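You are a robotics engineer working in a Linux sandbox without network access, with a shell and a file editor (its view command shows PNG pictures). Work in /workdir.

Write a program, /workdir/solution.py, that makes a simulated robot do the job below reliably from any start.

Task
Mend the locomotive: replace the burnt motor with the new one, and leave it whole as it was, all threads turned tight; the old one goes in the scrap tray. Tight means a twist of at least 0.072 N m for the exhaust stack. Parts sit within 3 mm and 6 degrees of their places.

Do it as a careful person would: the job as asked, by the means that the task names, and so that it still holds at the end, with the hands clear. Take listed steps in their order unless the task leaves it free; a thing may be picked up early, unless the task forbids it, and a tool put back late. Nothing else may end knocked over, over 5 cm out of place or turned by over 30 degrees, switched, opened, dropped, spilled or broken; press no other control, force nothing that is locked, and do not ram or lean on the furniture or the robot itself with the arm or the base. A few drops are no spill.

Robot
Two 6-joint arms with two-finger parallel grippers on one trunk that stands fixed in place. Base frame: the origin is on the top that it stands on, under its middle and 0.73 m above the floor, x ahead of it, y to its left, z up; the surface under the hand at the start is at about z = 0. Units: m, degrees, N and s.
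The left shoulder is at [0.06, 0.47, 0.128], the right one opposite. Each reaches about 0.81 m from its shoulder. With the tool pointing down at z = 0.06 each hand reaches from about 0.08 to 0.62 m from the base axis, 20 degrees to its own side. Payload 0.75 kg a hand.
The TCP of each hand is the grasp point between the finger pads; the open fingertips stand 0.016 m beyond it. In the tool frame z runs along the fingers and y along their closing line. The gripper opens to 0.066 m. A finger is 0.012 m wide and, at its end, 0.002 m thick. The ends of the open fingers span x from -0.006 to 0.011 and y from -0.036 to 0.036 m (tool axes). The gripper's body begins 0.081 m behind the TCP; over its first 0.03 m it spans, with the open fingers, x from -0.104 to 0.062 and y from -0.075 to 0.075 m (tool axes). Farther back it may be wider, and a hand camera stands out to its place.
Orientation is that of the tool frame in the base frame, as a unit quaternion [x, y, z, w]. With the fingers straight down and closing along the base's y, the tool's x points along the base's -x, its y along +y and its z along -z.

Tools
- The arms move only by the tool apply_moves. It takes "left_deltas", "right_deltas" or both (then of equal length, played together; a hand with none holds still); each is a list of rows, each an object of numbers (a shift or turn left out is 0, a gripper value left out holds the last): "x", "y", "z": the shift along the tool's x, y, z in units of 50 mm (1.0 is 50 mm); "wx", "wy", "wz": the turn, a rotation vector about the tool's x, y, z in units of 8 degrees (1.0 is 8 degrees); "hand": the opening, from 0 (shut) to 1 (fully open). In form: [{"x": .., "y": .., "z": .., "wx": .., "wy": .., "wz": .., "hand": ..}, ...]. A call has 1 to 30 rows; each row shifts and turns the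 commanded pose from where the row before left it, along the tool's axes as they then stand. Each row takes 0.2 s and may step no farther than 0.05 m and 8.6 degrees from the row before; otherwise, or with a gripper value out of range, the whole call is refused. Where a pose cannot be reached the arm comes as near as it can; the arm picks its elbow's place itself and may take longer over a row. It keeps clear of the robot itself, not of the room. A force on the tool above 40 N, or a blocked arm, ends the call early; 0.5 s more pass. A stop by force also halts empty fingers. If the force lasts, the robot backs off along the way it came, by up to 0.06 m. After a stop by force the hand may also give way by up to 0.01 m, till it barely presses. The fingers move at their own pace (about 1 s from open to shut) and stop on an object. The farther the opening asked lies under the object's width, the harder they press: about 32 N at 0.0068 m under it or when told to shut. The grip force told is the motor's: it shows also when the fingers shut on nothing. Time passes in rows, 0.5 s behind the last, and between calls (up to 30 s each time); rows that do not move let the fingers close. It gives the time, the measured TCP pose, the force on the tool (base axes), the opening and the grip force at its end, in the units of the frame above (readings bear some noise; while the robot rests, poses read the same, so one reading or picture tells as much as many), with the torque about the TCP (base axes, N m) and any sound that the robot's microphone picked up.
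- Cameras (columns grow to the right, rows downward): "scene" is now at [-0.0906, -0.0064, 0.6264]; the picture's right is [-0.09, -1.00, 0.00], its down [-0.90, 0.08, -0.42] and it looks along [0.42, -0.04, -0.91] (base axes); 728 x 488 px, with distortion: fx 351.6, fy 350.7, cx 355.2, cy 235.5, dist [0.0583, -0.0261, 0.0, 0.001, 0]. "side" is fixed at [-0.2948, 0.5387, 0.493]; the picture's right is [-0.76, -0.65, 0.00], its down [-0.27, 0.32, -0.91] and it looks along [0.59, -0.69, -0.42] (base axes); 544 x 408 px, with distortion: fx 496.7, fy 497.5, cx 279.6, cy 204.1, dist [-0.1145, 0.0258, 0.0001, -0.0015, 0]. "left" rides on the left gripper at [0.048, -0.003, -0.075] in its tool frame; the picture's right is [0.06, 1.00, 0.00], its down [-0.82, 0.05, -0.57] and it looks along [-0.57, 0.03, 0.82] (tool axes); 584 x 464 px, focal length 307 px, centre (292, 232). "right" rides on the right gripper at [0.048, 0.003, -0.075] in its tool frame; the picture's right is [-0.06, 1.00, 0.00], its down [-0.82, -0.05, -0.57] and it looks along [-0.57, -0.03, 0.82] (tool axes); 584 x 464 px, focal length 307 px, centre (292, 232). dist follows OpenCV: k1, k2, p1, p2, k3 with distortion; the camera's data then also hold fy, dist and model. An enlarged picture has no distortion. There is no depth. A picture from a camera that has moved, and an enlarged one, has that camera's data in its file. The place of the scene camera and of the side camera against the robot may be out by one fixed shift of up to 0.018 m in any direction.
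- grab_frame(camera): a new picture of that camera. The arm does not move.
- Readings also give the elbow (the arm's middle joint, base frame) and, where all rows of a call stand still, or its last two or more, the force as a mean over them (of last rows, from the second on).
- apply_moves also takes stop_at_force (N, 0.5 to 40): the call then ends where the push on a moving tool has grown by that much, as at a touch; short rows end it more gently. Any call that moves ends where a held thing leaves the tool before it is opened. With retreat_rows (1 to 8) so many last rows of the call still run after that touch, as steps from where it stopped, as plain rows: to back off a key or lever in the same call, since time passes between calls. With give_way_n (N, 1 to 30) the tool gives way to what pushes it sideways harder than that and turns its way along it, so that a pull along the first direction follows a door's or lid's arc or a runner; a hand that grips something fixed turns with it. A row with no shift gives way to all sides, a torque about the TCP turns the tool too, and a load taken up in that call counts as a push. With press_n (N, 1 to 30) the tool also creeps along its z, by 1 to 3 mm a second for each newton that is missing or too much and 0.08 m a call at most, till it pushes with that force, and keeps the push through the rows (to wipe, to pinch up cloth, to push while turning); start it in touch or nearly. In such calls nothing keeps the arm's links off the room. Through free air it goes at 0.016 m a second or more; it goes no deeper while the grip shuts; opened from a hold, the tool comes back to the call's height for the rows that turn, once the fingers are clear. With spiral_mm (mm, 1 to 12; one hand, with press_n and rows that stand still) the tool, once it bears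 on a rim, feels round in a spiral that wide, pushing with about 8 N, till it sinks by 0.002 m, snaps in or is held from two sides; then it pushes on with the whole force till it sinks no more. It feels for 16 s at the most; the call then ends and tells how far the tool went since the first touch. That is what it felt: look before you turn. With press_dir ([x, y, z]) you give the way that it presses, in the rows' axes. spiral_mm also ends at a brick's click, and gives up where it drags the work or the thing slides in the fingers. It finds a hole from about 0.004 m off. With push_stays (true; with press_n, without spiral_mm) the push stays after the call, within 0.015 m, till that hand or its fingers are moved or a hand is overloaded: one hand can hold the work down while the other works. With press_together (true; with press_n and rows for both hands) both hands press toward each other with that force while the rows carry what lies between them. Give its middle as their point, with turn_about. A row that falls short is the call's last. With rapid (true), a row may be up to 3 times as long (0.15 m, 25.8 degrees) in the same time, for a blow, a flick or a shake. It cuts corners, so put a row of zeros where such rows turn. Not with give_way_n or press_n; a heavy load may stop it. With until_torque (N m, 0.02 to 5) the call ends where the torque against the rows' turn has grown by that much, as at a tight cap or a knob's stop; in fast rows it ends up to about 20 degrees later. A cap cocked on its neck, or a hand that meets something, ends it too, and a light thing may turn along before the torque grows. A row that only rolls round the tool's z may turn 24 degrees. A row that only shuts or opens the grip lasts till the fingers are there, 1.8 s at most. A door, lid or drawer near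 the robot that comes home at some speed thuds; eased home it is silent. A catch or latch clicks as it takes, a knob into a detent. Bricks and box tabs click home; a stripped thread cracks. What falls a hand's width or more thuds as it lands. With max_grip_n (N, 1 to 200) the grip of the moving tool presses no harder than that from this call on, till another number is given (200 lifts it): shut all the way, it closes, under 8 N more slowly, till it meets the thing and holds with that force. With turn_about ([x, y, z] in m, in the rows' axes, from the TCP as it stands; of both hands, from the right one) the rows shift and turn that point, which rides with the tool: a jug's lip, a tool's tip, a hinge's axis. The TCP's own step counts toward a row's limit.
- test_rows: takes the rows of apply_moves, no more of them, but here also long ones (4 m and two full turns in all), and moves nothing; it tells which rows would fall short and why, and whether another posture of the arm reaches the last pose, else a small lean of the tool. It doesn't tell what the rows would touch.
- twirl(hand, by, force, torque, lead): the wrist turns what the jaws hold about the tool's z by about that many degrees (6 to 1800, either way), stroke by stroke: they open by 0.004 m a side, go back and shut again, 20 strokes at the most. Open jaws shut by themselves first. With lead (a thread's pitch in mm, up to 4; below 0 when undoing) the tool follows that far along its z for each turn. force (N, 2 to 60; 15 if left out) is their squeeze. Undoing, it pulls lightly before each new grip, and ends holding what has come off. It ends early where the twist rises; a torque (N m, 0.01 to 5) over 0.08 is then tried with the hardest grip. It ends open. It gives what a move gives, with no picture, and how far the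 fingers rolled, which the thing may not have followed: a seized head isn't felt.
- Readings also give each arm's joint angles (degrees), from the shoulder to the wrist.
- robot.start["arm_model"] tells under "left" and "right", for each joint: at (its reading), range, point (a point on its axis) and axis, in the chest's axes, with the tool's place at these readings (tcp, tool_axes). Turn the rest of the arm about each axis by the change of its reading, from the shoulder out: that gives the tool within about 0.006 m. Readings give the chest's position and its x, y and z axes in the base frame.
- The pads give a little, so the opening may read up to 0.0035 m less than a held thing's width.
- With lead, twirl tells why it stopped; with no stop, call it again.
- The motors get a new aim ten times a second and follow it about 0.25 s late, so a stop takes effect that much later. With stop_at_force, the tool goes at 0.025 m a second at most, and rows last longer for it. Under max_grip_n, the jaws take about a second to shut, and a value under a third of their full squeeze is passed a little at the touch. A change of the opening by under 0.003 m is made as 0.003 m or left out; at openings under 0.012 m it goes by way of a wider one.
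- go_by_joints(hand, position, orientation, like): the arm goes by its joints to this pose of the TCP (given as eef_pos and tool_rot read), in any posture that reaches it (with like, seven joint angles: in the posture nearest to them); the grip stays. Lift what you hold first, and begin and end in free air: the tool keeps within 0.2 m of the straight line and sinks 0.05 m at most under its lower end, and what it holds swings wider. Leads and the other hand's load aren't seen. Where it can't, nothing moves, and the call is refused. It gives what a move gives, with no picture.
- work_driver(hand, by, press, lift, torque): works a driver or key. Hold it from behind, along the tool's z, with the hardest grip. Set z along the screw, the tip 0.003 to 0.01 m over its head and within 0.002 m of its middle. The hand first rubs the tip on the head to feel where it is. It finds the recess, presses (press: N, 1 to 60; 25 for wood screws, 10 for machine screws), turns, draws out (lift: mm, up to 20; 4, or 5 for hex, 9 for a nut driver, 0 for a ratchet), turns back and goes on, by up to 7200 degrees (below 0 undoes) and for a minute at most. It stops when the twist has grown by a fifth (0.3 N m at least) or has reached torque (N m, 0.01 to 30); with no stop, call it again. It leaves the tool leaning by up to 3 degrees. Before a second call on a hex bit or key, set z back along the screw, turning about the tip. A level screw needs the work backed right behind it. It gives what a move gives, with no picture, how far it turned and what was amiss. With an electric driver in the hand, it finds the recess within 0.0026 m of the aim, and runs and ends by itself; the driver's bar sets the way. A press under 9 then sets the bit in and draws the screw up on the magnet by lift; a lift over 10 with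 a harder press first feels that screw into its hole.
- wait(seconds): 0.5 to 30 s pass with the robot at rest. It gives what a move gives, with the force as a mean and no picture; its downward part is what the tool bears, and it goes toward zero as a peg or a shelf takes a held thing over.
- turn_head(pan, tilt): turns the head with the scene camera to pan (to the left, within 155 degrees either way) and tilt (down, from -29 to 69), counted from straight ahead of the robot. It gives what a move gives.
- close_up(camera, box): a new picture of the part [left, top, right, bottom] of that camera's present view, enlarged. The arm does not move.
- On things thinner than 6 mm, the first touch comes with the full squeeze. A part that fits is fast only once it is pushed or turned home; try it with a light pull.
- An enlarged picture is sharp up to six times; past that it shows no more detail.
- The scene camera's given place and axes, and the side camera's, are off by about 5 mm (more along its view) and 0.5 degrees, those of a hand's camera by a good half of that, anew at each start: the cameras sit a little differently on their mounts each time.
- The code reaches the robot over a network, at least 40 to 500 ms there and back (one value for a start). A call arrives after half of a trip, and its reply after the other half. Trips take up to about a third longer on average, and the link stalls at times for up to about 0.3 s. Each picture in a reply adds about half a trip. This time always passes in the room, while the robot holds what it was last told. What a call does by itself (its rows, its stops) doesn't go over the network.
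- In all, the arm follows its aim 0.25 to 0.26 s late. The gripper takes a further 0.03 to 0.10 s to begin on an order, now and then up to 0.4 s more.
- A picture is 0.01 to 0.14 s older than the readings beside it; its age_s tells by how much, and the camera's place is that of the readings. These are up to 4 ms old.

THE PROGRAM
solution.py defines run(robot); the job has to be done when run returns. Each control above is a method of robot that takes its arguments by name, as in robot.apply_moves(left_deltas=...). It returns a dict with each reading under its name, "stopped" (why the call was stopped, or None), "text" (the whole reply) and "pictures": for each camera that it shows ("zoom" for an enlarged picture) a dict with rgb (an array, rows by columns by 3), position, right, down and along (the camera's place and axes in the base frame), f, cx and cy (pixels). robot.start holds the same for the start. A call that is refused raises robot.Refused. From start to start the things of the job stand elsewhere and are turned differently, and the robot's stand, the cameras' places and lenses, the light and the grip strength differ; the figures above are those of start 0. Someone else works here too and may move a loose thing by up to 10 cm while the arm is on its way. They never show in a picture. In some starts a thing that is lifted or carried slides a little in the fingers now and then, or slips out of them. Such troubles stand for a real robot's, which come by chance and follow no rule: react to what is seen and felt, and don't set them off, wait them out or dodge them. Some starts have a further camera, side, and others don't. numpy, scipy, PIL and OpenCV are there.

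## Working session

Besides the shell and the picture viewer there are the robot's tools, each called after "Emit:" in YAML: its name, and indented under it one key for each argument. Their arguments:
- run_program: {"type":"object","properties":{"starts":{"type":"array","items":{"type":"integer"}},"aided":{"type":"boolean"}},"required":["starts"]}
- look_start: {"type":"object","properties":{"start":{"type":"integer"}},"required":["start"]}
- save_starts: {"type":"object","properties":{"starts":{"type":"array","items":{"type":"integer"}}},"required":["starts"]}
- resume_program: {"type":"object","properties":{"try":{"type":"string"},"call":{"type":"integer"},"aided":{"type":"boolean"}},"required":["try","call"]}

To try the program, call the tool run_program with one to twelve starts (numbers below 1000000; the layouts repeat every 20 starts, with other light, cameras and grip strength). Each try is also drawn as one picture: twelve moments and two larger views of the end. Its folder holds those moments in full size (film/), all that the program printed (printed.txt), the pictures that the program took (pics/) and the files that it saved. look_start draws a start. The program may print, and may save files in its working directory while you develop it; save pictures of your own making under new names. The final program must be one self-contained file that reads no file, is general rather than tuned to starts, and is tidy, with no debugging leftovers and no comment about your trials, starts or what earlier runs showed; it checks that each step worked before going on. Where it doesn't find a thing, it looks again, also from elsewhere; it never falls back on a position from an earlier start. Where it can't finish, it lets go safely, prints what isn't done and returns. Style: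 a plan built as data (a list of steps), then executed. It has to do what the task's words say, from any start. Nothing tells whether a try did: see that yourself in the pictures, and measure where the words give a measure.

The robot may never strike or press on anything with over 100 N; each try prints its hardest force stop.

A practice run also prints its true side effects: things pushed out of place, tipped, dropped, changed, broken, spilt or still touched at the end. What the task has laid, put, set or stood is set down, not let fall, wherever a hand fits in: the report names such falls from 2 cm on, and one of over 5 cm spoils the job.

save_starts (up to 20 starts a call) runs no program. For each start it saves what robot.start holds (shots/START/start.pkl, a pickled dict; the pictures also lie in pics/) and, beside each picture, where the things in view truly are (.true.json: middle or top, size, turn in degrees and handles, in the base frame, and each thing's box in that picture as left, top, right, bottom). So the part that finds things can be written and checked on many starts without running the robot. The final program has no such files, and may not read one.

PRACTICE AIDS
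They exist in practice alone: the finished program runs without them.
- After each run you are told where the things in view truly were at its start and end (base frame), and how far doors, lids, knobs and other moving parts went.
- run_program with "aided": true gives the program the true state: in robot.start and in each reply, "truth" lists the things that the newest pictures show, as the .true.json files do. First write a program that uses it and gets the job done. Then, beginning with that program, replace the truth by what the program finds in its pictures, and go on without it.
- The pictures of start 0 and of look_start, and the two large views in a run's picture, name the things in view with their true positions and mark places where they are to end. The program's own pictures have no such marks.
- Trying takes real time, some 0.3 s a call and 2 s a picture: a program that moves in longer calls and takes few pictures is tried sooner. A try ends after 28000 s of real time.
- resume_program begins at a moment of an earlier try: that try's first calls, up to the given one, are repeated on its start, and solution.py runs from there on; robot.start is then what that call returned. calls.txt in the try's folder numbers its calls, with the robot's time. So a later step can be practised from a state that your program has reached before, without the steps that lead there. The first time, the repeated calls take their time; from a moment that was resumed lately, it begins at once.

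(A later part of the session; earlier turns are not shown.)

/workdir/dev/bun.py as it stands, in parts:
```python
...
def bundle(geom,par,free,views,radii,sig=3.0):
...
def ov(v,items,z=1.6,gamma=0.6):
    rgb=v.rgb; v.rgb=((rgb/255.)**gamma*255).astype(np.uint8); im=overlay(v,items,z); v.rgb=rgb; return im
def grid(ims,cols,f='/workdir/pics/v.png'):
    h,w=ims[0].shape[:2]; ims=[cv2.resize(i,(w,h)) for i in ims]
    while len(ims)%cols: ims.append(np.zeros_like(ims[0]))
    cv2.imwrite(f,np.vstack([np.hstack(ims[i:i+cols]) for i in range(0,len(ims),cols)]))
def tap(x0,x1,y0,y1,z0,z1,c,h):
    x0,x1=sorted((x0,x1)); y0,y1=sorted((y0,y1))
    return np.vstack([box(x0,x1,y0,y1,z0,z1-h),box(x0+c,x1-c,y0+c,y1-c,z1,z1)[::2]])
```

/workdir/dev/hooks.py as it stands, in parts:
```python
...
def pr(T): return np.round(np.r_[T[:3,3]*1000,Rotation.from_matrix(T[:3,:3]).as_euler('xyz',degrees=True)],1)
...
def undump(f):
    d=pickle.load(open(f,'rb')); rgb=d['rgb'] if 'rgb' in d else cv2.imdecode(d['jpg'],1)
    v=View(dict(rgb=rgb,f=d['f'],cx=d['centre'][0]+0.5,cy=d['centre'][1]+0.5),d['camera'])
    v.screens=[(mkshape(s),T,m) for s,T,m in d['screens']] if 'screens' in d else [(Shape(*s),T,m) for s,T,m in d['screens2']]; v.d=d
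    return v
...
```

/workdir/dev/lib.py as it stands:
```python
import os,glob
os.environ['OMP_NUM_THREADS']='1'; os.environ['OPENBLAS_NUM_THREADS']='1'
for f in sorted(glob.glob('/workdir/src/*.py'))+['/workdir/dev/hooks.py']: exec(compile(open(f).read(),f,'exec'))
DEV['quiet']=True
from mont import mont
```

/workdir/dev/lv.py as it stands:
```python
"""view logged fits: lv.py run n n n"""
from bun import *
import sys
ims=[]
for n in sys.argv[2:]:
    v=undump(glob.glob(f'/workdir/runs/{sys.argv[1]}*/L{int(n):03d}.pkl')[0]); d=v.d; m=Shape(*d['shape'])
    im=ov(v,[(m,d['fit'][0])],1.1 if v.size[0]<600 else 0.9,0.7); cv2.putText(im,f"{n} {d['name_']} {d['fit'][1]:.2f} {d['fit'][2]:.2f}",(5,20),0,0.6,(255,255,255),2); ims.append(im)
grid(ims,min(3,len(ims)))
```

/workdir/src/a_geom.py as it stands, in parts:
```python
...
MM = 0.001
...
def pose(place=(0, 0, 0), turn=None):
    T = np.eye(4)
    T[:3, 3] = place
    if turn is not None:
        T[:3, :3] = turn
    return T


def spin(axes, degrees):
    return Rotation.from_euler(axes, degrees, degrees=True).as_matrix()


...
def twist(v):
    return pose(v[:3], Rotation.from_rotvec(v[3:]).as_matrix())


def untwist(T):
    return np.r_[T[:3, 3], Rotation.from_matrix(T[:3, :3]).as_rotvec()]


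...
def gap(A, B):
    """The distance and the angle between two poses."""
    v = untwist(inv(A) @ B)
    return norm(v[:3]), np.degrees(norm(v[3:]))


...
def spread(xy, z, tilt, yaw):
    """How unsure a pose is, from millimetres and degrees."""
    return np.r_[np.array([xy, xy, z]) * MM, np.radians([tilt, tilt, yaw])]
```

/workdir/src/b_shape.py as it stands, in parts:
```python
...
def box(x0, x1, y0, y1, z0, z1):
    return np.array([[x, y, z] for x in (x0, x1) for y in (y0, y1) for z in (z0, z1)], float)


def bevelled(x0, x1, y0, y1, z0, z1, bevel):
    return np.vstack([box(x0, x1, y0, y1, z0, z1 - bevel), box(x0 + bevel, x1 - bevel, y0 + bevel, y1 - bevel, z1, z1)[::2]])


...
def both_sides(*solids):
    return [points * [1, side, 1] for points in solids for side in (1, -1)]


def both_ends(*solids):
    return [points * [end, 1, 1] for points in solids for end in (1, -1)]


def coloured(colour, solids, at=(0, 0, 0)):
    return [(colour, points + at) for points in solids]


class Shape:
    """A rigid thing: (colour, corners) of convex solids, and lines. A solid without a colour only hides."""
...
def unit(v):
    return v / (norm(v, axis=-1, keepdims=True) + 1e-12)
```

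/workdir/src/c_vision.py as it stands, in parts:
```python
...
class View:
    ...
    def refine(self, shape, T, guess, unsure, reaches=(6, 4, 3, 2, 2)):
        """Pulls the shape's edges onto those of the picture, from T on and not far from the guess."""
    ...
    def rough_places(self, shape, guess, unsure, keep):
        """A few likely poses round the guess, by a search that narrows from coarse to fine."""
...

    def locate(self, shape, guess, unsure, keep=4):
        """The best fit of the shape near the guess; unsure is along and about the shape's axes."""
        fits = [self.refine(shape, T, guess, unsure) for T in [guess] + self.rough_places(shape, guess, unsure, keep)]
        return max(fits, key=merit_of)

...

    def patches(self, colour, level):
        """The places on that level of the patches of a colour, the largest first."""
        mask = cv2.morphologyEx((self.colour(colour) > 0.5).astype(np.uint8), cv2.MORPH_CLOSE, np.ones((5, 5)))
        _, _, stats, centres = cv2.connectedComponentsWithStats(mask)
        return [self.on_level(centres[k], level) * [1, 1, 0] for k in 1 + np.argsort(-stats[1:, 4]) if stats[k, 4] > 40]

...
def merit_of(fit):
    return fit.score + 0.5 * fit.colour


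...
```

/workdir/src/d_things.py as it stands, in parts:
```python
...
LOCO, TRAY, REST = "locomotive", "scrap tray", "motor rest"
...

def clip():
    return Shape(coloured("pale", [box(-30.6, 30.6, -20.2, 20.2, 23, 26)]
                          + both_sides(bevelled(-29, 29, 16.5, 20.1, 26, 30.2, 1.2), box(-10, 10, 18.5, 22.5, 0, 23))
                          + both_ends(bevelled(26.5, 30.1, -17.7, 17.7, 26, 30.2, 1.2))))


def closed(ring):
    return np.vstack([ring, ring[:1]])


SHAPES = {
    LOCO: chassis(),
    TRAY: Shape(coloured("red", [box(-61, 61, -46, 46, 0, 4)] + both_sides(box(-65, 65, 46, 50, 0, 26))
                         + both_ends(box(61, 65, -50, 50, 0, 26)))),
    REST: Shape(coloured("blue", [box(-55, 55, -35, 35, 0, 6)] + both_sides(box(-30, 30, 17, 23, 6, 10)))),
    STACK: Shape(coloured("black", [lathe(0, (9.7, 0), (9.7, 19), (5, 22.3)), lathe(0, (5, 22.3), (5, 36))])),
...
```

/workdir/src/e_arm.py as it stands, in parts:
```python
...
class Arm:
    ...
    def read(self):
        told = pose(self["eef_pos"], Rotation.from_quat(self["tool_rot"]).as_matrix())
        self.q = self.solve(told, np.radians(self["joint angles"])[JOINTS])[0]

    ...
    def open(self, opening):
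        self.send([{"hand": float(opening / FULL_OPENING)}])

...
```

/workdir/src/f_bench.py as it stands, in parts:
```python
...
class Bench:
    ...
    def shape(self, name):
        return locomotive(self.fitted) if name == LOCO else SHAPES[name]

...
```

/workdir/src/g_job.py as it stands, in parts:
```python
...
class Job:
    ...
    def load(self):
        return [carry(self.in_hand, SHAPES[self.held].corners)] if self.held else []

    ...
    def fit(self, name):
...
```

View /workdir/pics/v.png

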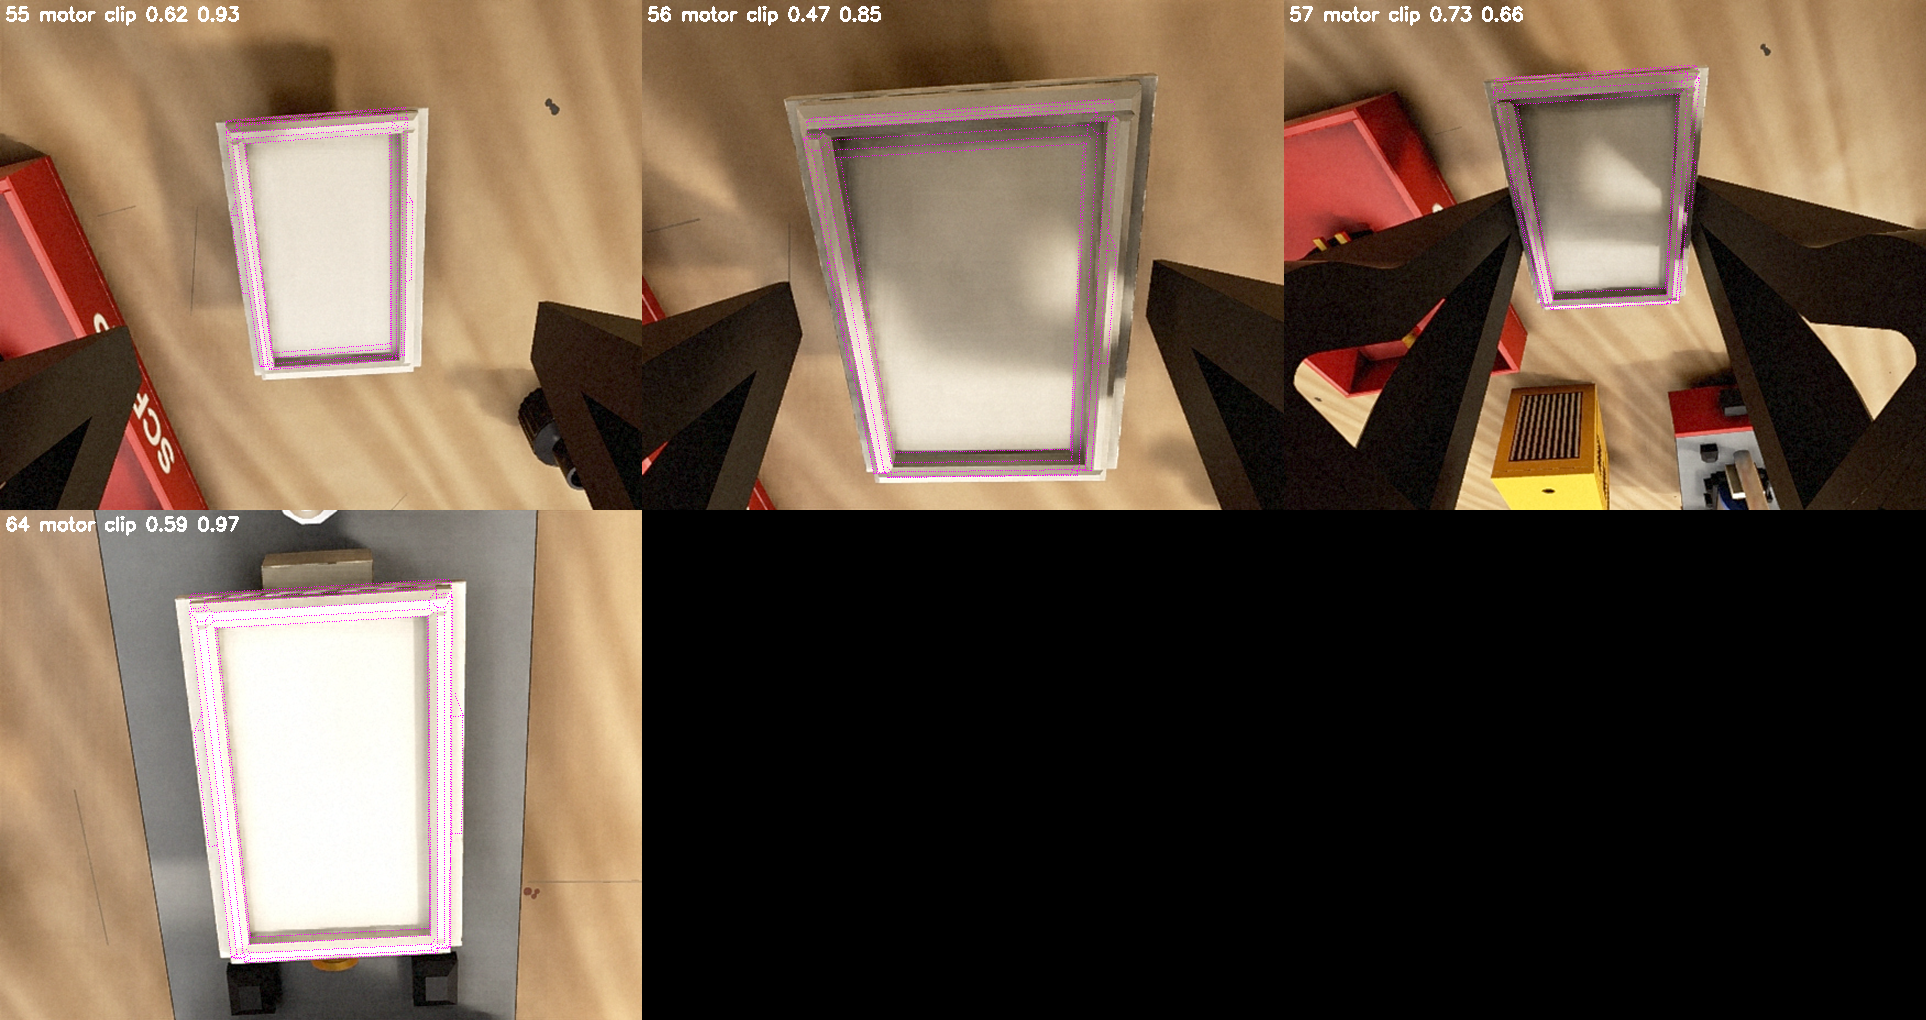

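```bash
cd /workdir/dev; cat bun.py; cat > t23.py <<'E'
from bun import *
ims=[]
for n,b in ((56,(120,50,480,450)),(64,(140,20,450,460))):
    v=undump(f'/workdir/runs/020_start12/L{n:03d}.pkl'); im=v.rgb[b[1]:b[3],b[0]:b[2],::-1]
    ims.append(cv2.resize(im,None,fx=2.4,fy=2.4,interpolation=cv2.INTER_CUBIC))
H=max(i.shape[0] for i in ims)
cv2.imwrite('/workdir/pics/v.png',np.hstack([np.pad(i,((0,H-i.shape[0]),(0,0),(0,0))) for i in ims]))
E
python3 t23.py; python3 - <<'E'
import json,glob
for f in sorted(glob.glob('/workdir/shots/12/pics/*scene*true.json')):
    for t in json.load(open(f)): print(t)
E
```

```text
from lib import *
def epts(m,eye,step):
    front=np.r_[m.planes[:,:3]@eye+m.planes[:,3]>0,True]
    a,b=front[m.edges[:,2]],front[m.edges[:,3]]
    edges=m.edges[(a!=b)|(a&b&m.sharp)]
    A,B=m.corners[edges[:,0]],m.corners[edges[:,1]]
    length=norm(unit(A-eye)-unit(B-eye),axis=1)/step+1e-9
    ends=np.cumsum(length); u=np.arange(0.5,length.sum()); k=np.searchsorted(ends,u)
    t=1-(ends[k]-u)/length[k]
    return edges[k,:2],t,A[k]+(B-A)[k]*t[:,None],unit(B-A)[k]
def bundle(geom,par,free,views,radii,sig=3.0):
    par=dict(par); nf=len(free); N=nf+6*len(views)
    flat=lambda g: np.vstack([p for _,p in g[0]]+list(g[1]))*MM
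    for R in radii:
        cache={}; st=[]
        for i,o in enumerate(views):
            a=o.get('args',())
            if a not in cache:
                m=Shape(*geom(par,*a)); cache[a]=(m,[(flat(geom({**par,k:par[k]+0.01},*a))-m.corners)/0.01 for k in free])
            m,dV=cache[a]; v,T=o['v'],o['T']; o['m']=m
            e,t,P,D=epts(m,carry(inv(T),v.camera[:3,3]),3/v.f); ok=v.shows(m,T,P); e,t,P,D=e[ok],t[ok],P[ok],D[ok]
            L=inv(v.camera)@T; C=carry(L,P); uv=v.pixels(C); n=unit(v.pixels(carry(L,P+0.1*MM*D))-uv)[:,::-1]*[-1,1]
            d,w=v.nearest_edges(uv,n,R); r=-d
            g=np.c_[n*v.f/C[:,2:],-(n*C[:,:2]).sum(1)*v.f/C[:,2]**2]@L[:3,:3]
            J=np.zeros((len(e),N)); k=nf+6*i; J[:,k:k+6]=np.c_[g,np.cross(P,g)]
            for j in range(nf): J[:,j]=((dV[j][e[:,0]]*(1-t[:,None])+dV[j][e[:,1]]*t[:,None])*g).sum(1)
            st.append((J,r,w)); good=(w>0.3)&(abs(r)<1); o['q']=(round(good.mean(),2),round(float(np.sqrt(np.mean(r[good]**2))),2))
        J,r,w=[np.concatenate(x) for x in zip(*st)]; x=np.zeros(N)
        pri=np.r_[np.full(nf,1/sig**2),np.concatenate([np.repeat(1/np.array(o.get('prior',(0.01,0.1)))**2,3) for o in views])]
        for it in range(6):
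            rr=r+J@x; sg=max(0.6,R*0.4*0.85**it); W=w/(1+(rr/sg)**2)**2/(sg*sg*4)
            H=J.T@(J*W[:,None])+np.diag(pri); x=-np.linalg.solve(H,J.T@(W*r))
        for j,k in enumerate(free): par[k]+=x[j]
        for i,o in enumerate(views): o['T']=o['T']@twist(x[nf+6*i:nf+6*i+6])
    sd=np.sqrt(np.diag(inv(H)))
    print(', '.join(f'{k}={par[k]:.2f}({sd[j]:.2f})' for j,k in enumerate(free))); print([tuple(map(float,o['q'])) for o in views])
    return par
def ov(v,items,z=1.6,gamma=0.6):
    rgb=v.rgb; v.rgb=((rgb/255.)**gamma*255).astype(np.uint8); im=overlay(v,items,z); v.rgb=rgb; return im
def grid(ims,cols,f='/workdir/pics/v.png'):
    h,w=ims[0].shape[:2]; ims=[cv2.resize(i,(w,h)) for i in ims]
    while len(ims)%cols: ims.append(np.zeros_like(ims[0]))
    cv2.imwrite(f,np.vstack([np.hstack(ims[i:i+cols]) for i in range(0,len(ims),cols)]))
def tap(x0,x1,y0,y1,z0,z1,c,h):
    x0,x1=sorted((x0,x1)); y0,y1=sorted((y0,y1))
    return np.vstack([box(x0,x1,y0,y1,z0,z1-h),box(x0+c,x1-c,y0+c,y1-c,z1,z1)[::2]])
time_s
things
```

View /workdir/pics/v.png

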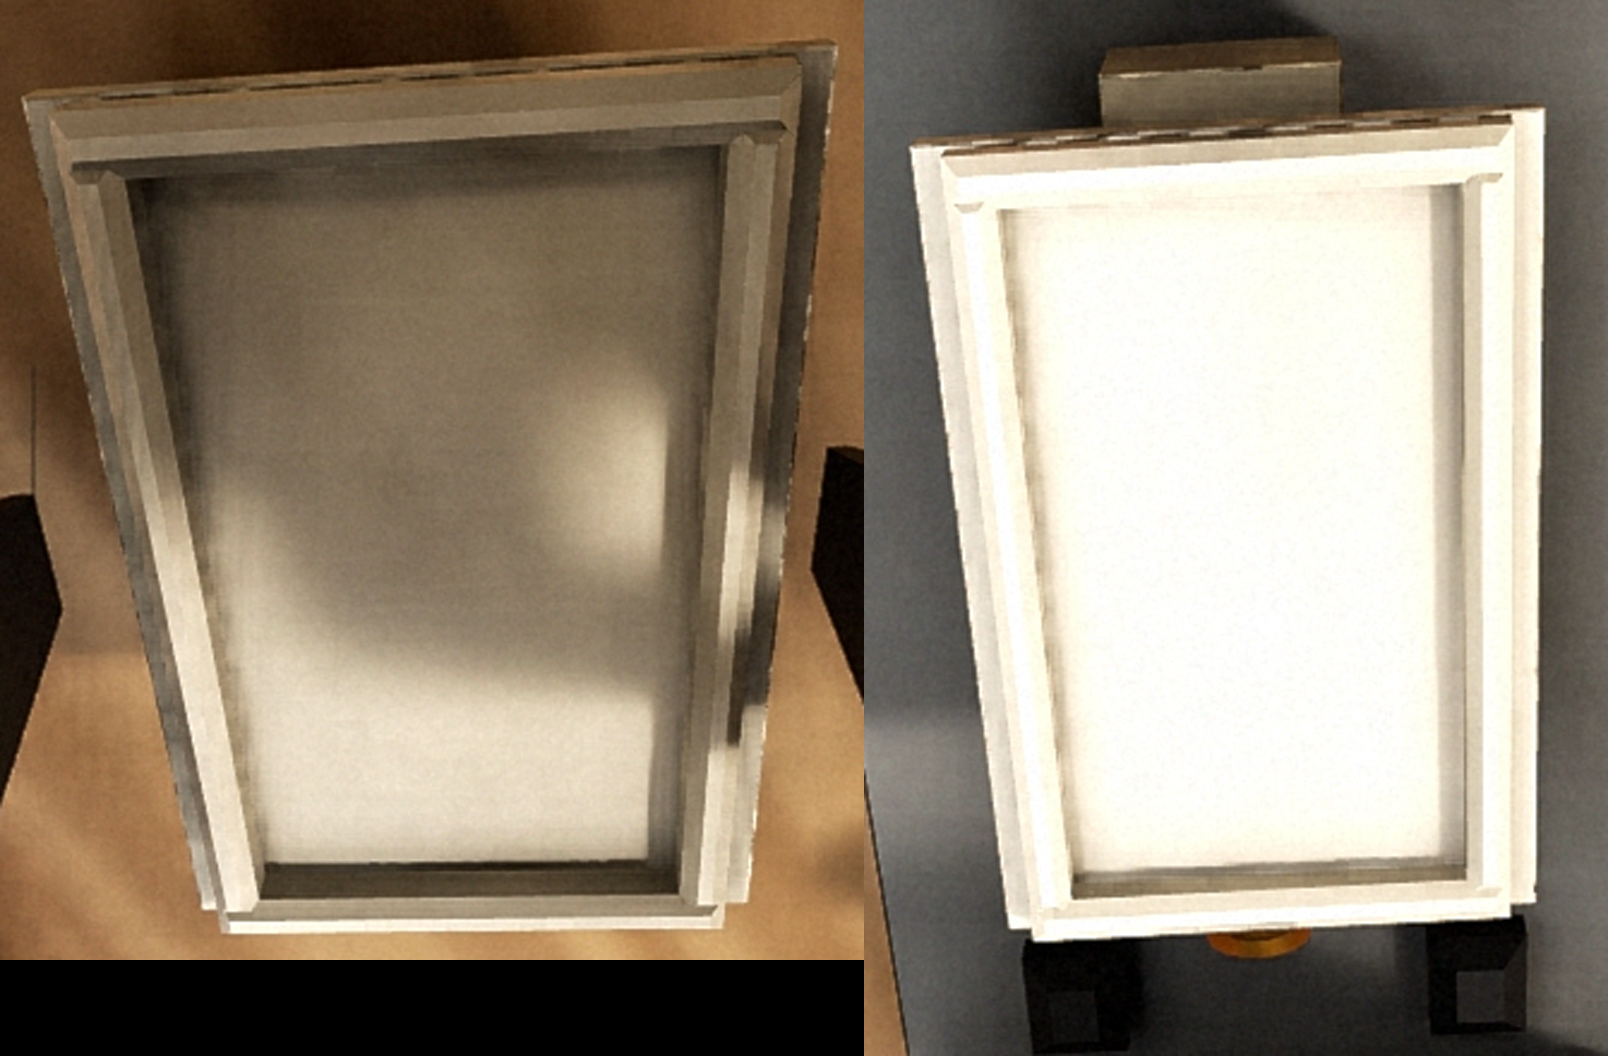

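```bash
cd /workdir/dev; cat > t24.py <<'E'
from bun import *
def geom(p):
    return (coloured("pale",[box(-p['L'],p['L'],-22.5,22.5,p['z0'],26)]
        +both_sides(tap(-p['sl'],p['sl'],p['yi'],p['yo'],26,p['zt'],p['c'],p['h']),box(-p['leg'],p['leg'],18.5,22.4,0,p['z0']))
        +both_ends(tap(p['xi'],p['xo'],-p['ew'],p['ew'],26,p['zt'],p['c'],p['h']))),[])
par=dict(L=30.,z0=23.,sl=27,yi=16.5,yo=20.,zt=30.2,c=1.2,h=2.,leg=10,xi=26.5,xo=30.,ew=20.)
views=[]
m=Shape(*geom(par))
for n in (39,55,56,57,59,61,64):
    v=undump(f'/workdir/runs/020_start12/L{n:03d}.pkl'); g=v.d['fit'][0].copy()
    if n in(55,56): g[2,3]=0
    f=v.locate(m,g,spread(3,2,1,1),keep=6); print(n,pr(f.pose),f[1:]); views.append(dict(v=v,T=f.pose))
free=[k for k in par if k not in('leg',)]
par=bundle(geom,par,free,views,(4,3,3,2,2,2,2))
for o in views: print(pr(o['T']))
grid([ov(o['v'],[(o['m'],o['T'])],1.5) for o in [views[i] for i in (0,2,6,1)]],2)
E
python3 t24.py
```

```text
39 [ 218.2  -63.3   65.3    0.1   -0.7 -114.8] (np.float64(0.7627906976744186), np.float64(0.8419374559746414), 0.7970342910101946)
55 [ 168.8 -293.2    1.5    2.2   -0.  -120.4] (np.float64(0.6634050880626223), np.float64(0.9057784152973024), 0.8202247191011236)
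56 [ 168.4 -292.4    0.6    0.4    0.  -120.5] (np.float64(0.6166560712015258), np.float64(0.7144017883103256), 0.8108247422680412)
57 [ 168.1 -292.3   30.7   -0.3   -0.  -121.2] (np.float64(0.6929637526652452), np.float64(0.6191728435578894), 0.8093183779119931)
59 [ 218.7  -61.1   66.9   -0.    -0.6 -114.6] (np.float64(0.6932907348242812), np.float64(0.8317529897220799), 0.8115816767502161)
61 [ 219.   -62.1   51.2    0.1    0.2 -114.9] (np.float64(0.728051391862955), np.float64(0.8636308513703893), 0.8072601555747623)
64 [ 218.6  -61.6   40.6   -0.7    0.4 -114.8] (np.float64(0.5951890034364261), np.float64(0.9682095845540365), 0.8206429780033841)
L=30.08(0.03), z0=24.06(0.15), sl=27.81(0.04), yi=16.55(0.01), yo=20.09(0.02), zt=30.46(0.04), c=1.20(0.01), h=1.24(0.03), xi=26.53(0.03), xo=30.09(0.03), ew=20.11(0.03)
[(0.84, 0.34), (0.7, 0.3), (0.85, 0.28), (0.8, 0.32), (0.83, 0.35), (0.84, 0.32), (0.66, 0.29)]
[ 218.3  -63.2   64.7    0.    -0.6 -114.7]
[ 168.  -292.4    0.2   -0.2    0.1 -120.3]
[ 168.3 -292.2    0.1   -0.     0.2 -120.4]
[ 168.3 -291.9   30.    -0.3    0.5 -121.2]
[ 218.8  -61.    66.4   -0.    -0.5 -114.6]
[ 219.   -62.    50.7   -0.     0.2 -114.9]
[ 218.9  -61.7   39.2    0.     0.  -114.8]
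```

View /workdir/pics/v.png

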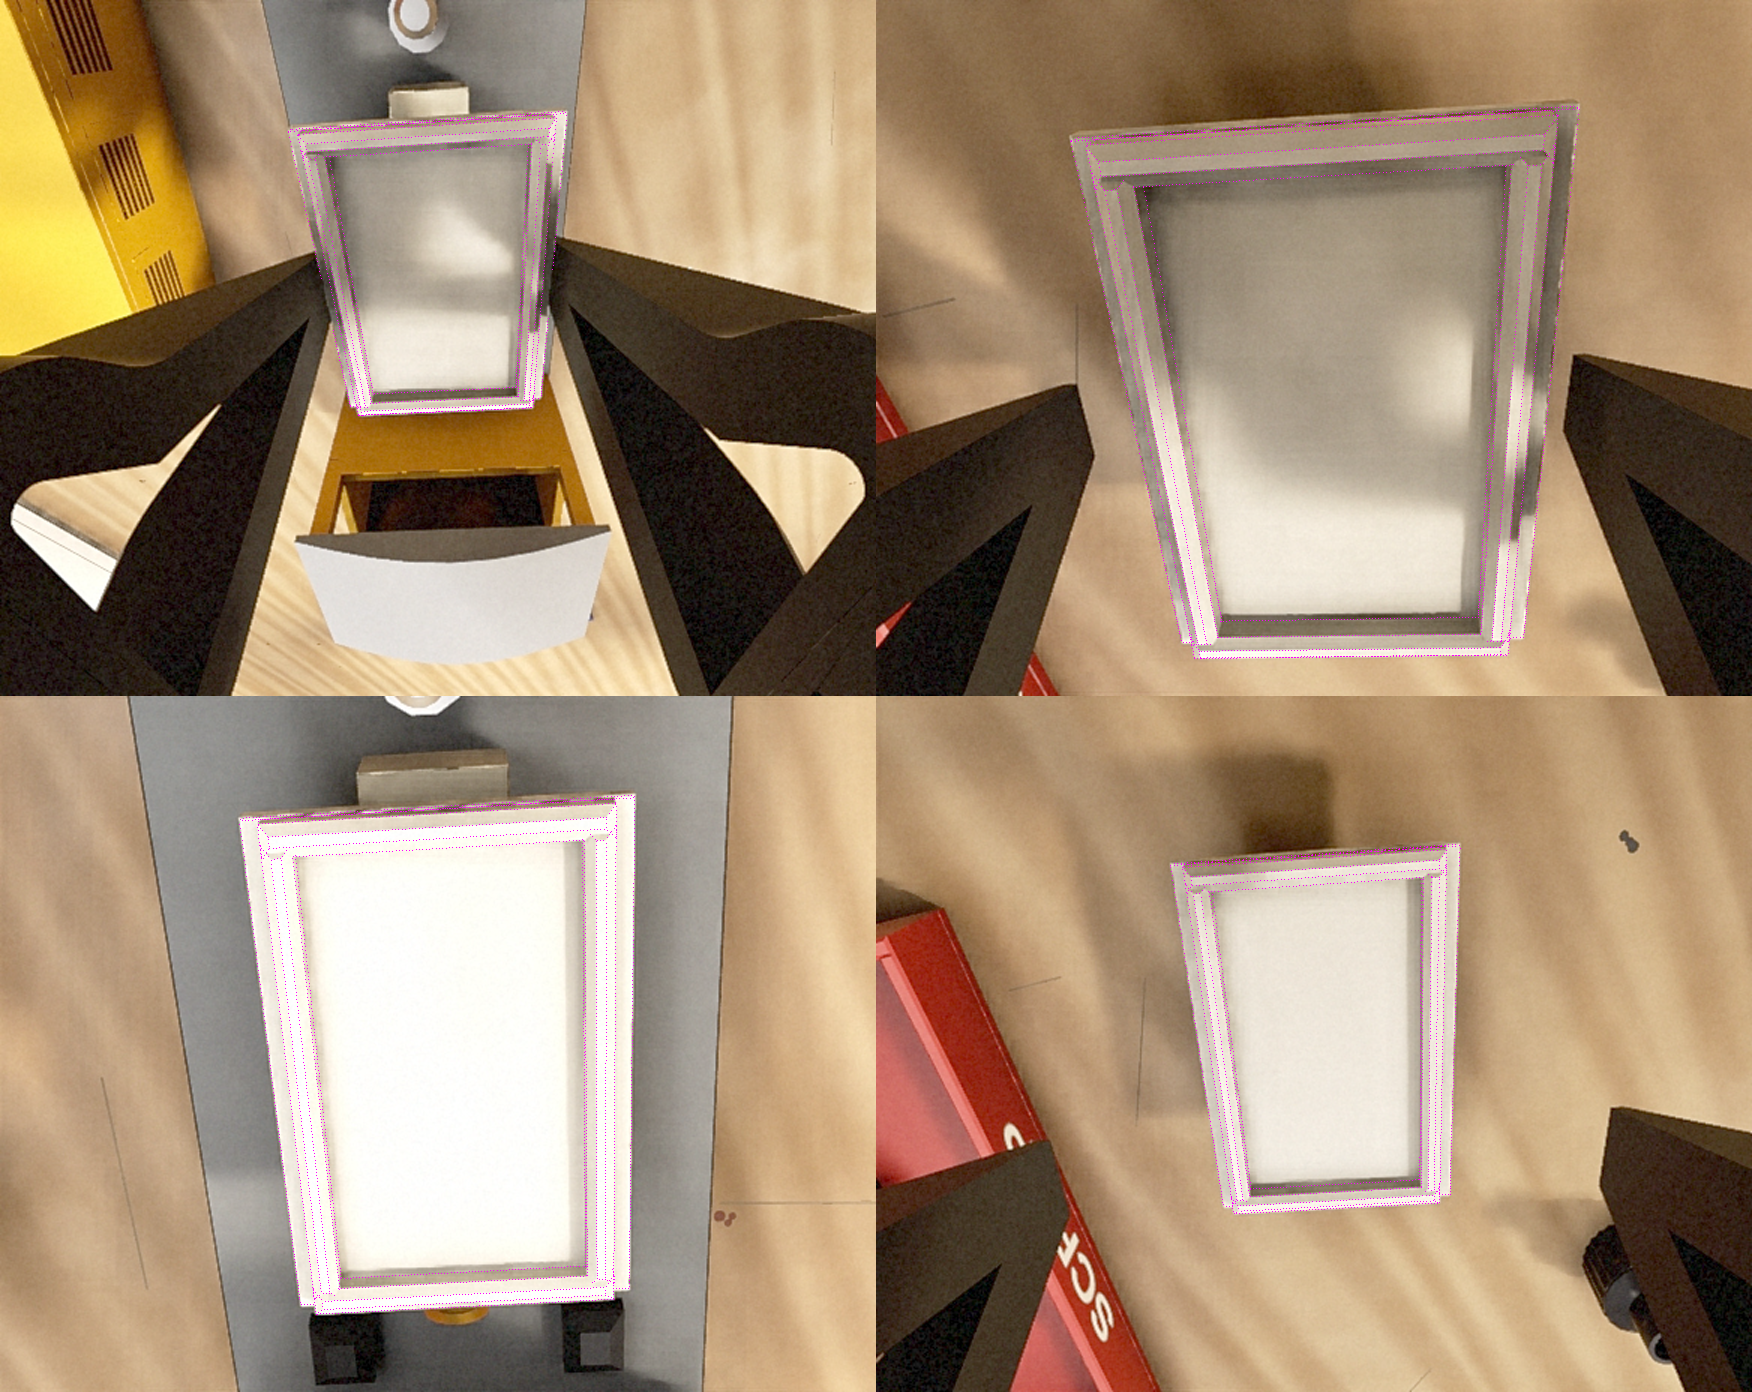

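```bash
cd /workdir; python3 - <<'E'
p='src/d_things.py'; s=open(p).read()
a=s.index('def clip():'); b=s.index('def closed(')
s=s[:a]+'''def clip():
    return Shape(coloured("pale", [box(-30.1, 30.1, -22.5, 22.5, 23, 26)]
                          + both_sides(bevelled(-27.8, 27.8, 16.5, 20.1, 26, 30.5, 1.2), box(-10, 10, 18.5, 22.4, 0, 23))
                          + both_ends(bevelled(26.5, 30.1, -20.1, 20.1, 26, 30.5, 1.2))))


'''+s[b:]
open(p,'w').write(s)
E
cd dev; cat > rob.py <<'E'
"""rob.py run n n ...: refit logged views with the present shapes from perturbed guesses"""
from bun import *
import sys
rng=np.random.default_rng(1)
for n in sys.argv[2:]:
    v=undump(glob.glob(f'/workdir/runs/{sys.argv[1]}*/L{int(n):03d}.pkl')[0]); d=v.d
    m=SHAPES[d['name_']] if d['name_']!=LOCO else Shape(*d['shape'])
    u=d['unsure']; g=d['guess']
    fits=[]; t=time.time()
    for k in range(8):
        p=pose(m.middle); fits.append(v.locate(m,g@p@twist(rng.normal(size=6)*u*0.7)@inv(p),u))
    b=max(fits,key=merit_of)
    print(n,d['name_'],'best',pr(b.pose),round(b.score,2),'t',round((time.time()-t)/8,1),' '.join(f'{gap(b.pose,f.pose)[0]*1000:.1f}/{f.score:.2f}' for f in fits))
E
python3 rob.py 020 39 55 57 59 64 43 45 46 47 65 66 67 75 76 30
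```

```text
39 motor clip best [ 218.2  -63.3   64.7    0.1   -0.6 -114.7] 0.83 t 0.4 0.2/0.71 0.0/0.83 0.0/0.83 0.1/0.83 0.1/0.83 0.1/0.83 0.1/0.83 0.0/0.83
55 motor clip best [ 168.1 -292.4    0.1   -0.1    0.1 -120.3] 0.74 t 0.5 0.0/0.74 0.0/0.73 0.0/0.74 10.3/0.58 4.7/0.63 8.4/0.59 0.0/0.74 0.0/0.74
57 motor clip best [ 168.3 -291.9   29.9   -0.4    0.5 -121.2] 0.81 t 0.3 2.4/0.66 2.3/0.66 0.0/0.81 2.2/0.65 11.9/0.57 11.7/0.59 0.0/0.81 12.3/0.61
59 motor clip best [ 218.7  -61.    66.4   -0.    -0.5 -114.5] 0.83 t 0.4 0.0/0.83 0.1/0.83 0.0/0.83 0.0/0.83 0.0/0.83 0.0/0.83 0.1/0.82 0.0/0.82
64 motor clip best [ 218.9  -61.8   39.3    0.1   -0.1 -114.8] 0.67 t 0.5 0.0/0.67 0.0/0.67 0.0/0.67 0.0/0.67 0.0/0.67 0.0/0.67 0.0/0.67 0.0/0.67
43 scrap tray best [ 288.8 -302.2   -7.8    0.6    5.4 -111.6] 0.66 t 0.4 0.9/0.65 5.7/0.61 6.0/0.62 0.2/0.64 6.1/0.61 3.5/0.62 0.0/0.66 0.0/0.65
45 new motor best [116.9  83.8   0.5   0.1   0.1 -89.9] 0.93 t 0.4 0.1/0.93 0.1/0.93 0.0/0.93 0.1/0.93 0.1/0.93 0.0/0.93 0.0/0.93 0.0/0.93
46 new motor best [117.1  84.1   0.3   0.5   0.  -90. ] 0.87 t 0.3 0.1/0.85 0.1/0.86 0.2/0.87 0.1/0.87 0.1/0.86 0.1/0.86 0.1/0.86 0.0/0.87
47 new motor best [117.5  82.4  28.8   0.3   0.  -90. ] 0.91 t 0.3 0.1/0.91 0.0/0.88 0.1/0.91 0.0/0.90 0.0/0.91 0.1/0.88 0.1/0.91 0.1/0.91
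65 battery pack best [  67.1 -143.2   -0.6    2.3    1.1 -120.5] 0.95 t 0.4 0.9/0.88 0.9/0.88 0.8/0.88 2.0/0.76 0.0/0.95 0.7/0.88 1.0/0.88 0.6/0.88
66 battery pack best [  66.7 -143.    -0.5    0.1    0.7 -120.3] 0.69 t 0.3 0.0/0.69 0.3/0.60 0.2/0.62 0.4/0.60 0.1/0.65 0.3/0.61 0.2/0.62 0.2/0.62
67 battery pack best [  66.2 -142.5   29.5    0.6    1.  -120.7] 0.92 t 0.2 0.3/0.89 0.0/0.92 0.1/0.88 0.1/0.87 0.0/0.87 0.1/0.87 0.1/0.88 0.1/0.92
75 engine bonnet best [ 318.3 -125.6   -0.3    0.3   -0.3 -119.9] 0.93 t 0.3 0.4/0.90 0.2/0.93 0.3/0.93 0.0/0.93 0.4/0.90 0.5/0.92 0.1/0.93 0.2/0.93
76 engine bonnet best [ 318.8 -125.6   -0.4    0.5   -0.  -119.8] 0.89 t 0.2 0.0/0.89 0.5/0.89 0.4/0.87 0.6/0.87 0.5/0.87 0.5/0.88 0.6/0.87 0.5/0.86
30 exhaust stack best [ 201.7 -102.7  124.8   -0.5   -0.2   40.7] 0.83 t 0.2 0.9/0.80 0.2/0.81 0.6/0.82 0.7/0.79 0.0/0.83 0.2/0.79 1.2/0.59 0.2/0.81
```

```bash
cd /workdir/dev; python3 lv.py 020_start12 43 44 66 30 29 53
```

```text
(no output)
```

View /workdir/pics/v.png

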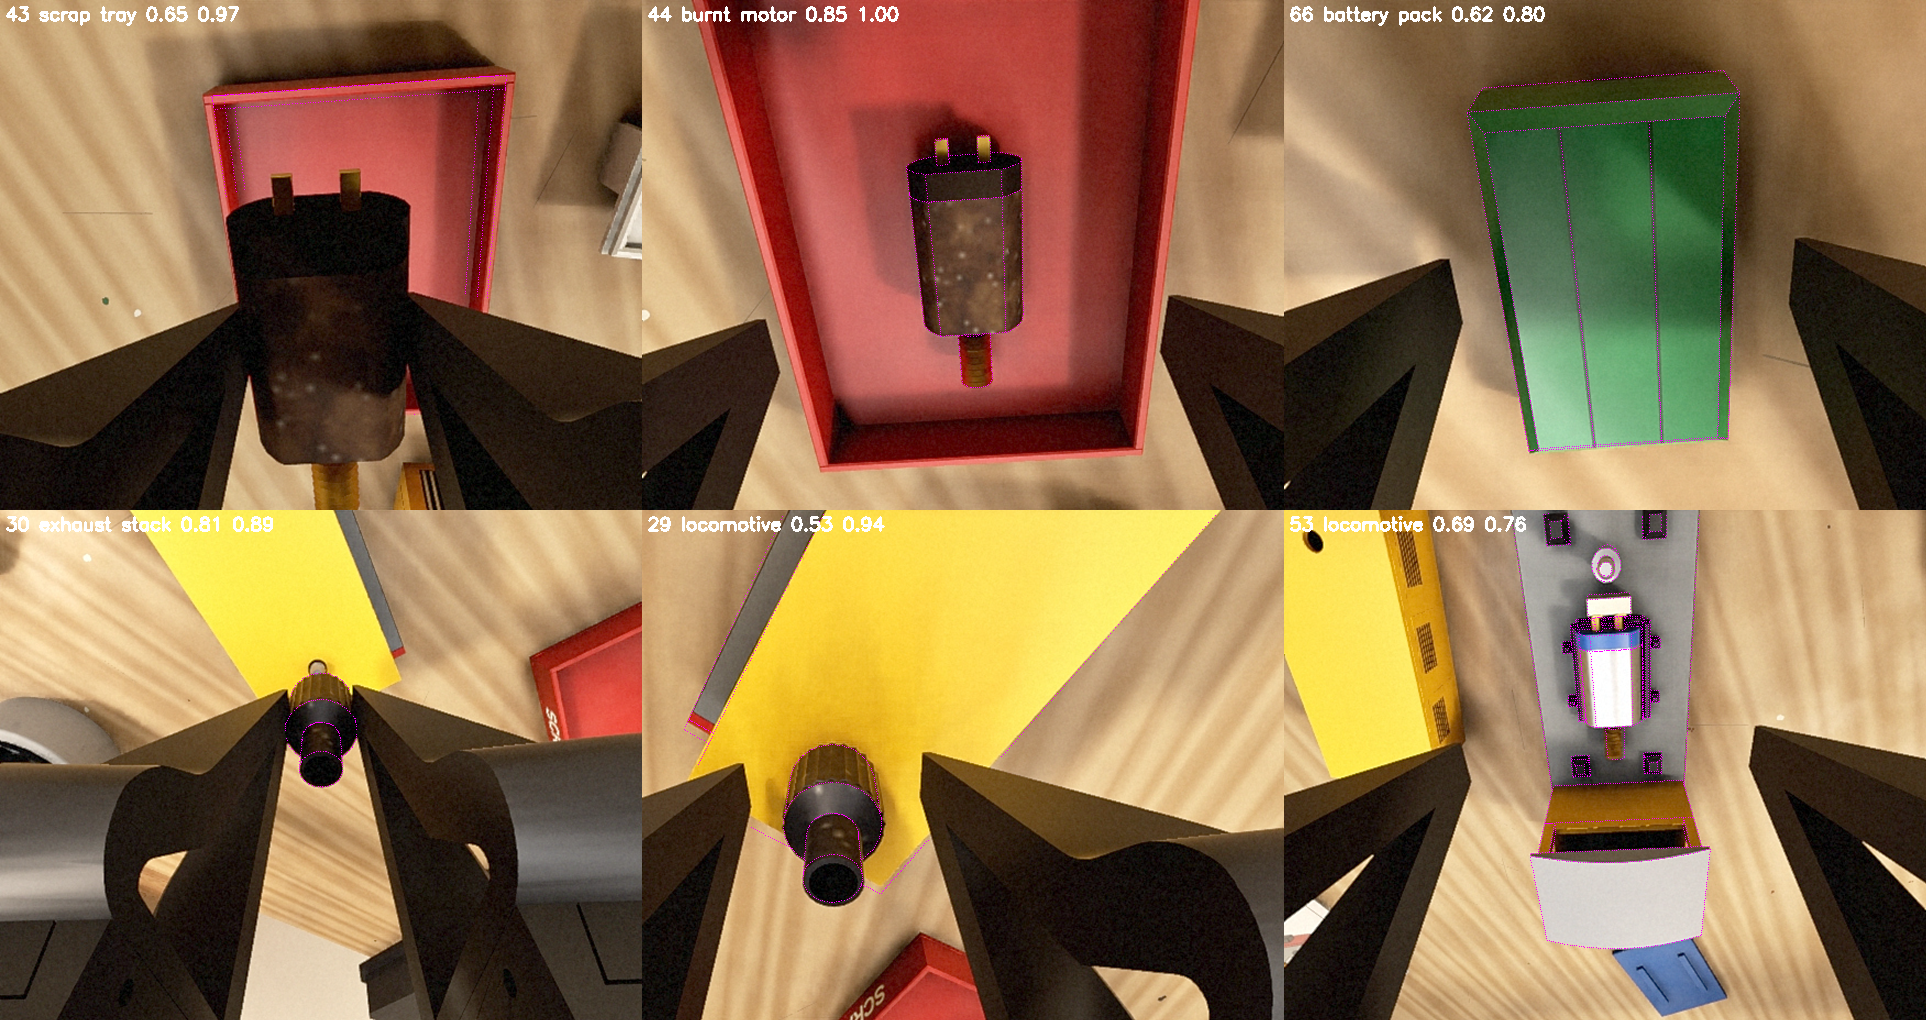

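```bash
cd /workdir; python3 - <<'E'
p='src/c_vision.py'; s=open(p).read()
a=s.index('    def locate('); b=s.index('    def patches(')
s=s[:a]+'''    def locate(self, shape, guess, unsure, keep=4, shakes=12):
        """The best fit of the shape near the guess; unsure is along and about the shape's axes."""
        middle, rng = pose(shape.middle), np.random.default_rng(0)

        def worth(fit):
            return merit_of(fit) - 0.004 * np.sum((untwist(inv(guess @ middle) @ fit.pose @ middle) / unsure) ** 2)

        starts = [guess] + self.rough_places(shape, guess, unsure, keep)
        best = max((self.refine(shape, T, guess, unsure) for T in starts), key=worth)
        for _ in range(shakes):
            pivot = best.pose @ middle
            nearer = unit(inv(pivot)[:3] @ self.camera[:, 3]) * rng.normal() * unsure[2]
            shake = untwist(inv(pivot) @ guess @ middle) * [0, 0, 0, 1, 1, 0] + np.r_[nearer, 0, 0, 0]
            shake += rng.normal(size=6) * np.minimum(unsure, spread(0.7, 0.7, 1, 0.5))
            best = max(best, self.refine(shape, pivot @ twist(shake) @ inv(middle), guess, unsure), key=worth)
        return best

    def sweep(self, shape, place, radius, yaws=range(0, 360, 45)):
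        """The best fit of the shape standing within about that radius of a place, turned any way."""
        unsure = spread(radius / 2 / MM, 5, 1, 16)
        return max((self.locate(shape, pose(place, spin("z", yaw)), unsure, 2, 0) for yaw in yaws), key=merit_of)

'''+s[b:]
open(p,'w').write(s)
E
cd dev; python3 rob.py 020 39 55 57 59 64 43 45 46 47 65 66 67 75 76 30 48 50 53 82
```

```text
39 motor clip best [ 218.2  -63.3   64.7    0.1   -0.6 -114.7] 0.83 t 1.1 0.1/0.82 0.0/0.83 0.0/0.83 0.1/0.83 0.1/0.83 0.1/0.83 0.1/0.83 0.0/0.83
55 motor clip best [ 168.1 -292.4    0.1   -0.1    0.2 -120.3] 0.74 t 1.3 0.0/0.74 0.1/0.73 0.1/0.74 0.0/0.74 0.1/0.74 1.8/0.69 0.0/0.74 0.0/0.74
57 motor clip best [ 168.3 -291.9   29.9   -0.4    0.5 -121.2] 0.81 t 1.1 2.3/0.65 2.3/0.66 0.0/0.81 0.0/0.81 12.6/0.60 11.7/0.59 0.0/0.81 12.3/0.61
59 motor clip best [ 218.7  -61.    66.4   -0.2   -0.5 -114.5] 0.83 t 1.1 0.1/0.83 0.0/0.83 0.1/0.83 0.1/0.83 0.1/0.83 0.0/0.83 0.2/0.82 0.1/0.83
64 motor clip best [ 218.9  -61.8   39.3    0.1   -0.1 -114.8] 0.67 t 1.5 0.0/0.67 0.0/0.67 0.0/0.67 0.0/0.67 0.0/0.67 0.0/0.67 0.0/0.67 0.0/0.67
43 scrap tray best [ 288.8 -302.2   -7.8    0.6    5.4 -111.6] 0.66 t 0.9 0.9/0.65 5.8/0.64 5.8/0.63 5.3/0.64 6.1/0.62 2.9/0.62 0.0/0.66 0.0/0.65
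45 new motor best [116.9  83.8   0.5  -0.    0.1 -89.9] 0.94 t 0.7 0.1/0.93 0.1/0.94 0.0/0.94 0.1/0.93 0.1/0.93 0.0/0.93 0.0/0.93 0.0/0.94
46 new motor best [117.1  84.1   0.3   0.5   0.  -90. ] 0.87 t 0.8 0.1/0.85 0.1/0.86 0.2/0.87 0.1/0.87 0.1/0.86 0.1/0.87 0.1/0.87 0.0/0.87
47 new motor best [117.5  82.4  28.8   0.3   0.  -90. ] 0.91 t 0.6 0.1/0.91 0.0/0.88 0.1/0.91 0.0/0.91 0.0/0.91 0.1/0.88 0.1/0.91 0.1/0.91
65 battery pack best [  67.1 -143.2   -0.6    2.3    1.1 -120.5] 0.95 t 0.8 0.6/0.92 0.6/0.90 0.5/0.92 0.9/0.87 0.0/0.95 0.3/0.91 1.0/0.88 0.5/0.92
66 battery pack best [  66.6 -143.    -0.5   -0.3    0.7 -120.3] 0.7 t 0.9 0.1/0.69 1.5/0.70 1.4/0.70 1.3/0.71 0.1/0.67 1.5/0.69 0.0/0.70 1.5/0.70
67 battery pack best [  66.2 -142.5   29.5    0.4    1.  -120.8] 0.94 t 0.6 0.3/0.90 0.1/0.92 0.1/0.88 0.0/0.94 0.0/0.94 0.1/0.88 0.2/0.88 0.1/0.92
75 engine bonnet best [ 318.3 -125.6   -0.3    0.3   -0.3 -119.9] 0.93 t 0.6 0.4/0.90 0.2/0.93 0.3/0.93 0.0/0.93 0.4/0.90 0.5/0.93 0.1/0.93 0.2/0.93
76 engine bonnet best [ 318.8 -125.6   -0.4    0.5   -0.  -119.8] 0.89 t 0.5 0.0/0.89 0.5/0.89 0.4/0.87 0.6/0.88 0.5/0.87 0.5/0.88 0.6/0.87 0.5/0.87
30 exhaust stack best [ 201.7 -102.7  124.7   -0.5   -0.2   40.7] 0.83 t 0.4 1.0/0.80 0.2/0.81 0.7/0.83 0.7/0.80 0.0/0.83 0.1/0.81 1.3/0.61 0.2/0.82
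48 locomotive best [ 228.7  -40.9    0.1    0.     0.1 -114.8] 0.83 t 1.1 0.1/0.81 0.1/0.81 0.1/0.82 0.0/0.83 0.1/0.82 0.1/0.82 0.0/0.83 0.2/0.81
50 locomotive best [ 228.1  -41.2   -0.1   -0.2   -0.  -114.8] 0.75 t 1.1 0.3/0.72 0.0/0.75 0.2/0.73 0.3/0.73 0.2/0.72 0.2/0.72 0.0/0.73 0.2/0.74
53 locomotive best [ 228.6  -41.2   -0.1   -0.     0.1 -114.7] 0.69 t 1.5 0.0/0.69 0.0/0.68 0.0/0.69 0.0/0.68 0.0/0.68 0.0/0.69 0.0/0.68 0.0/0.68
82 locomotive best [ 228.3  -41.4    0.1   -0.1    0.  -114.7] 1.0 t 1.6 0.6/0.95 0.5/0.96 0.6/0.95 0.5/0.93 0.0/1.00 0.9/0.91 1.3/0.94 0.5/0.97
```

```bash
cd /workdir/dev; cat > t25.py <<'E'
from bun import *
def geom(p):
    return ([("green",tap(-26,26,-p['w'],p['w'],0,p['H'],p['c'],p['h']))],
       both_sides(np.array([[-p['l'],p['a'],p['H']+.1],[p['l'],p['a'],p['H']+.1]]),np.array([[-p['l'],p['b'],p['H']+.1],[p['l'],p['b'],p['H']+.1]])))
par=dict(w=16.,H=16.,c=2.,h=2.,l=24.,a=5.1,b=5.6)
views=[]
m=Shape(*geom(par))
for n in (36,65,66,67,69,71,74):
    v=undump(f'/workdir/runs/020_start12/L{n:03d}.pkl'); g=v.d['fit'][0].copy()
    views.append(dict(v=v,T=g)); print(n,pr(g))
par=bundle(geom,par,['w','H','c','h','a','b'],views,(3,2,2,2,2,2))
for o in views: print(pr(o['T']))
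ims=[]
for i in (2,6):
    o=views[i]; im=ov(o['v'],[(o['m'],o['T'])],2.6,0.6); ims.append(im[100:1150,350:1250])
grid(ims,2)
E
python3 t25.py
```

```text
36 [ 219.9  -61.4   89.8   -0.1    1.  -114.7]
65 [  66.4 -142.8   -0.7   -1.4    1.  -120.4]
66 [  66.6 -143.2   -0.5   -0.1    0.2 -120.3]
67 [  66.1 -142.4   29.5   -0.6    1.  -120.8]
69 [ 219.4  -61.3   94.    -0.3   -0.1 -114.7]
71 [ 218.6  -59.3   72.1   -0.4    0.2 -114.5]
74 [ 219.6  -60.9   65.1   -0.9    0.3 -114.6]
w=16.01(0.02), H=14.20(0.21), c=2.00(0.01), h=2.15(0.05), a=4.99(0.01), b=5.59(0.01)
[(0.98, 0.23), (0.99, 0.19), (0.95, 0.23), (0.98, 0.22), (0.98, 0.2), (0.97, 0.24), (0.9, 0.21)]
[ 219.7  -61.8   92.4    0.3    0.1 -114.7]
[  66.3 -143.3    2.3   -0.3    0.1 -120.4]
[  66.4 -143.4    2.2    0.1   -0.  -120.3]
[  65.9 -142.9   32.    -0.     0.1 -120.8]
[ 219.3  -61.8   96.5    0.6   -0.9 -114.8]
[ 218.6  -59.8   74.6    0.6   -0.6 -114.6]
[ 219.6  -61.    67.    -0.1    0.2 -114.6]
```

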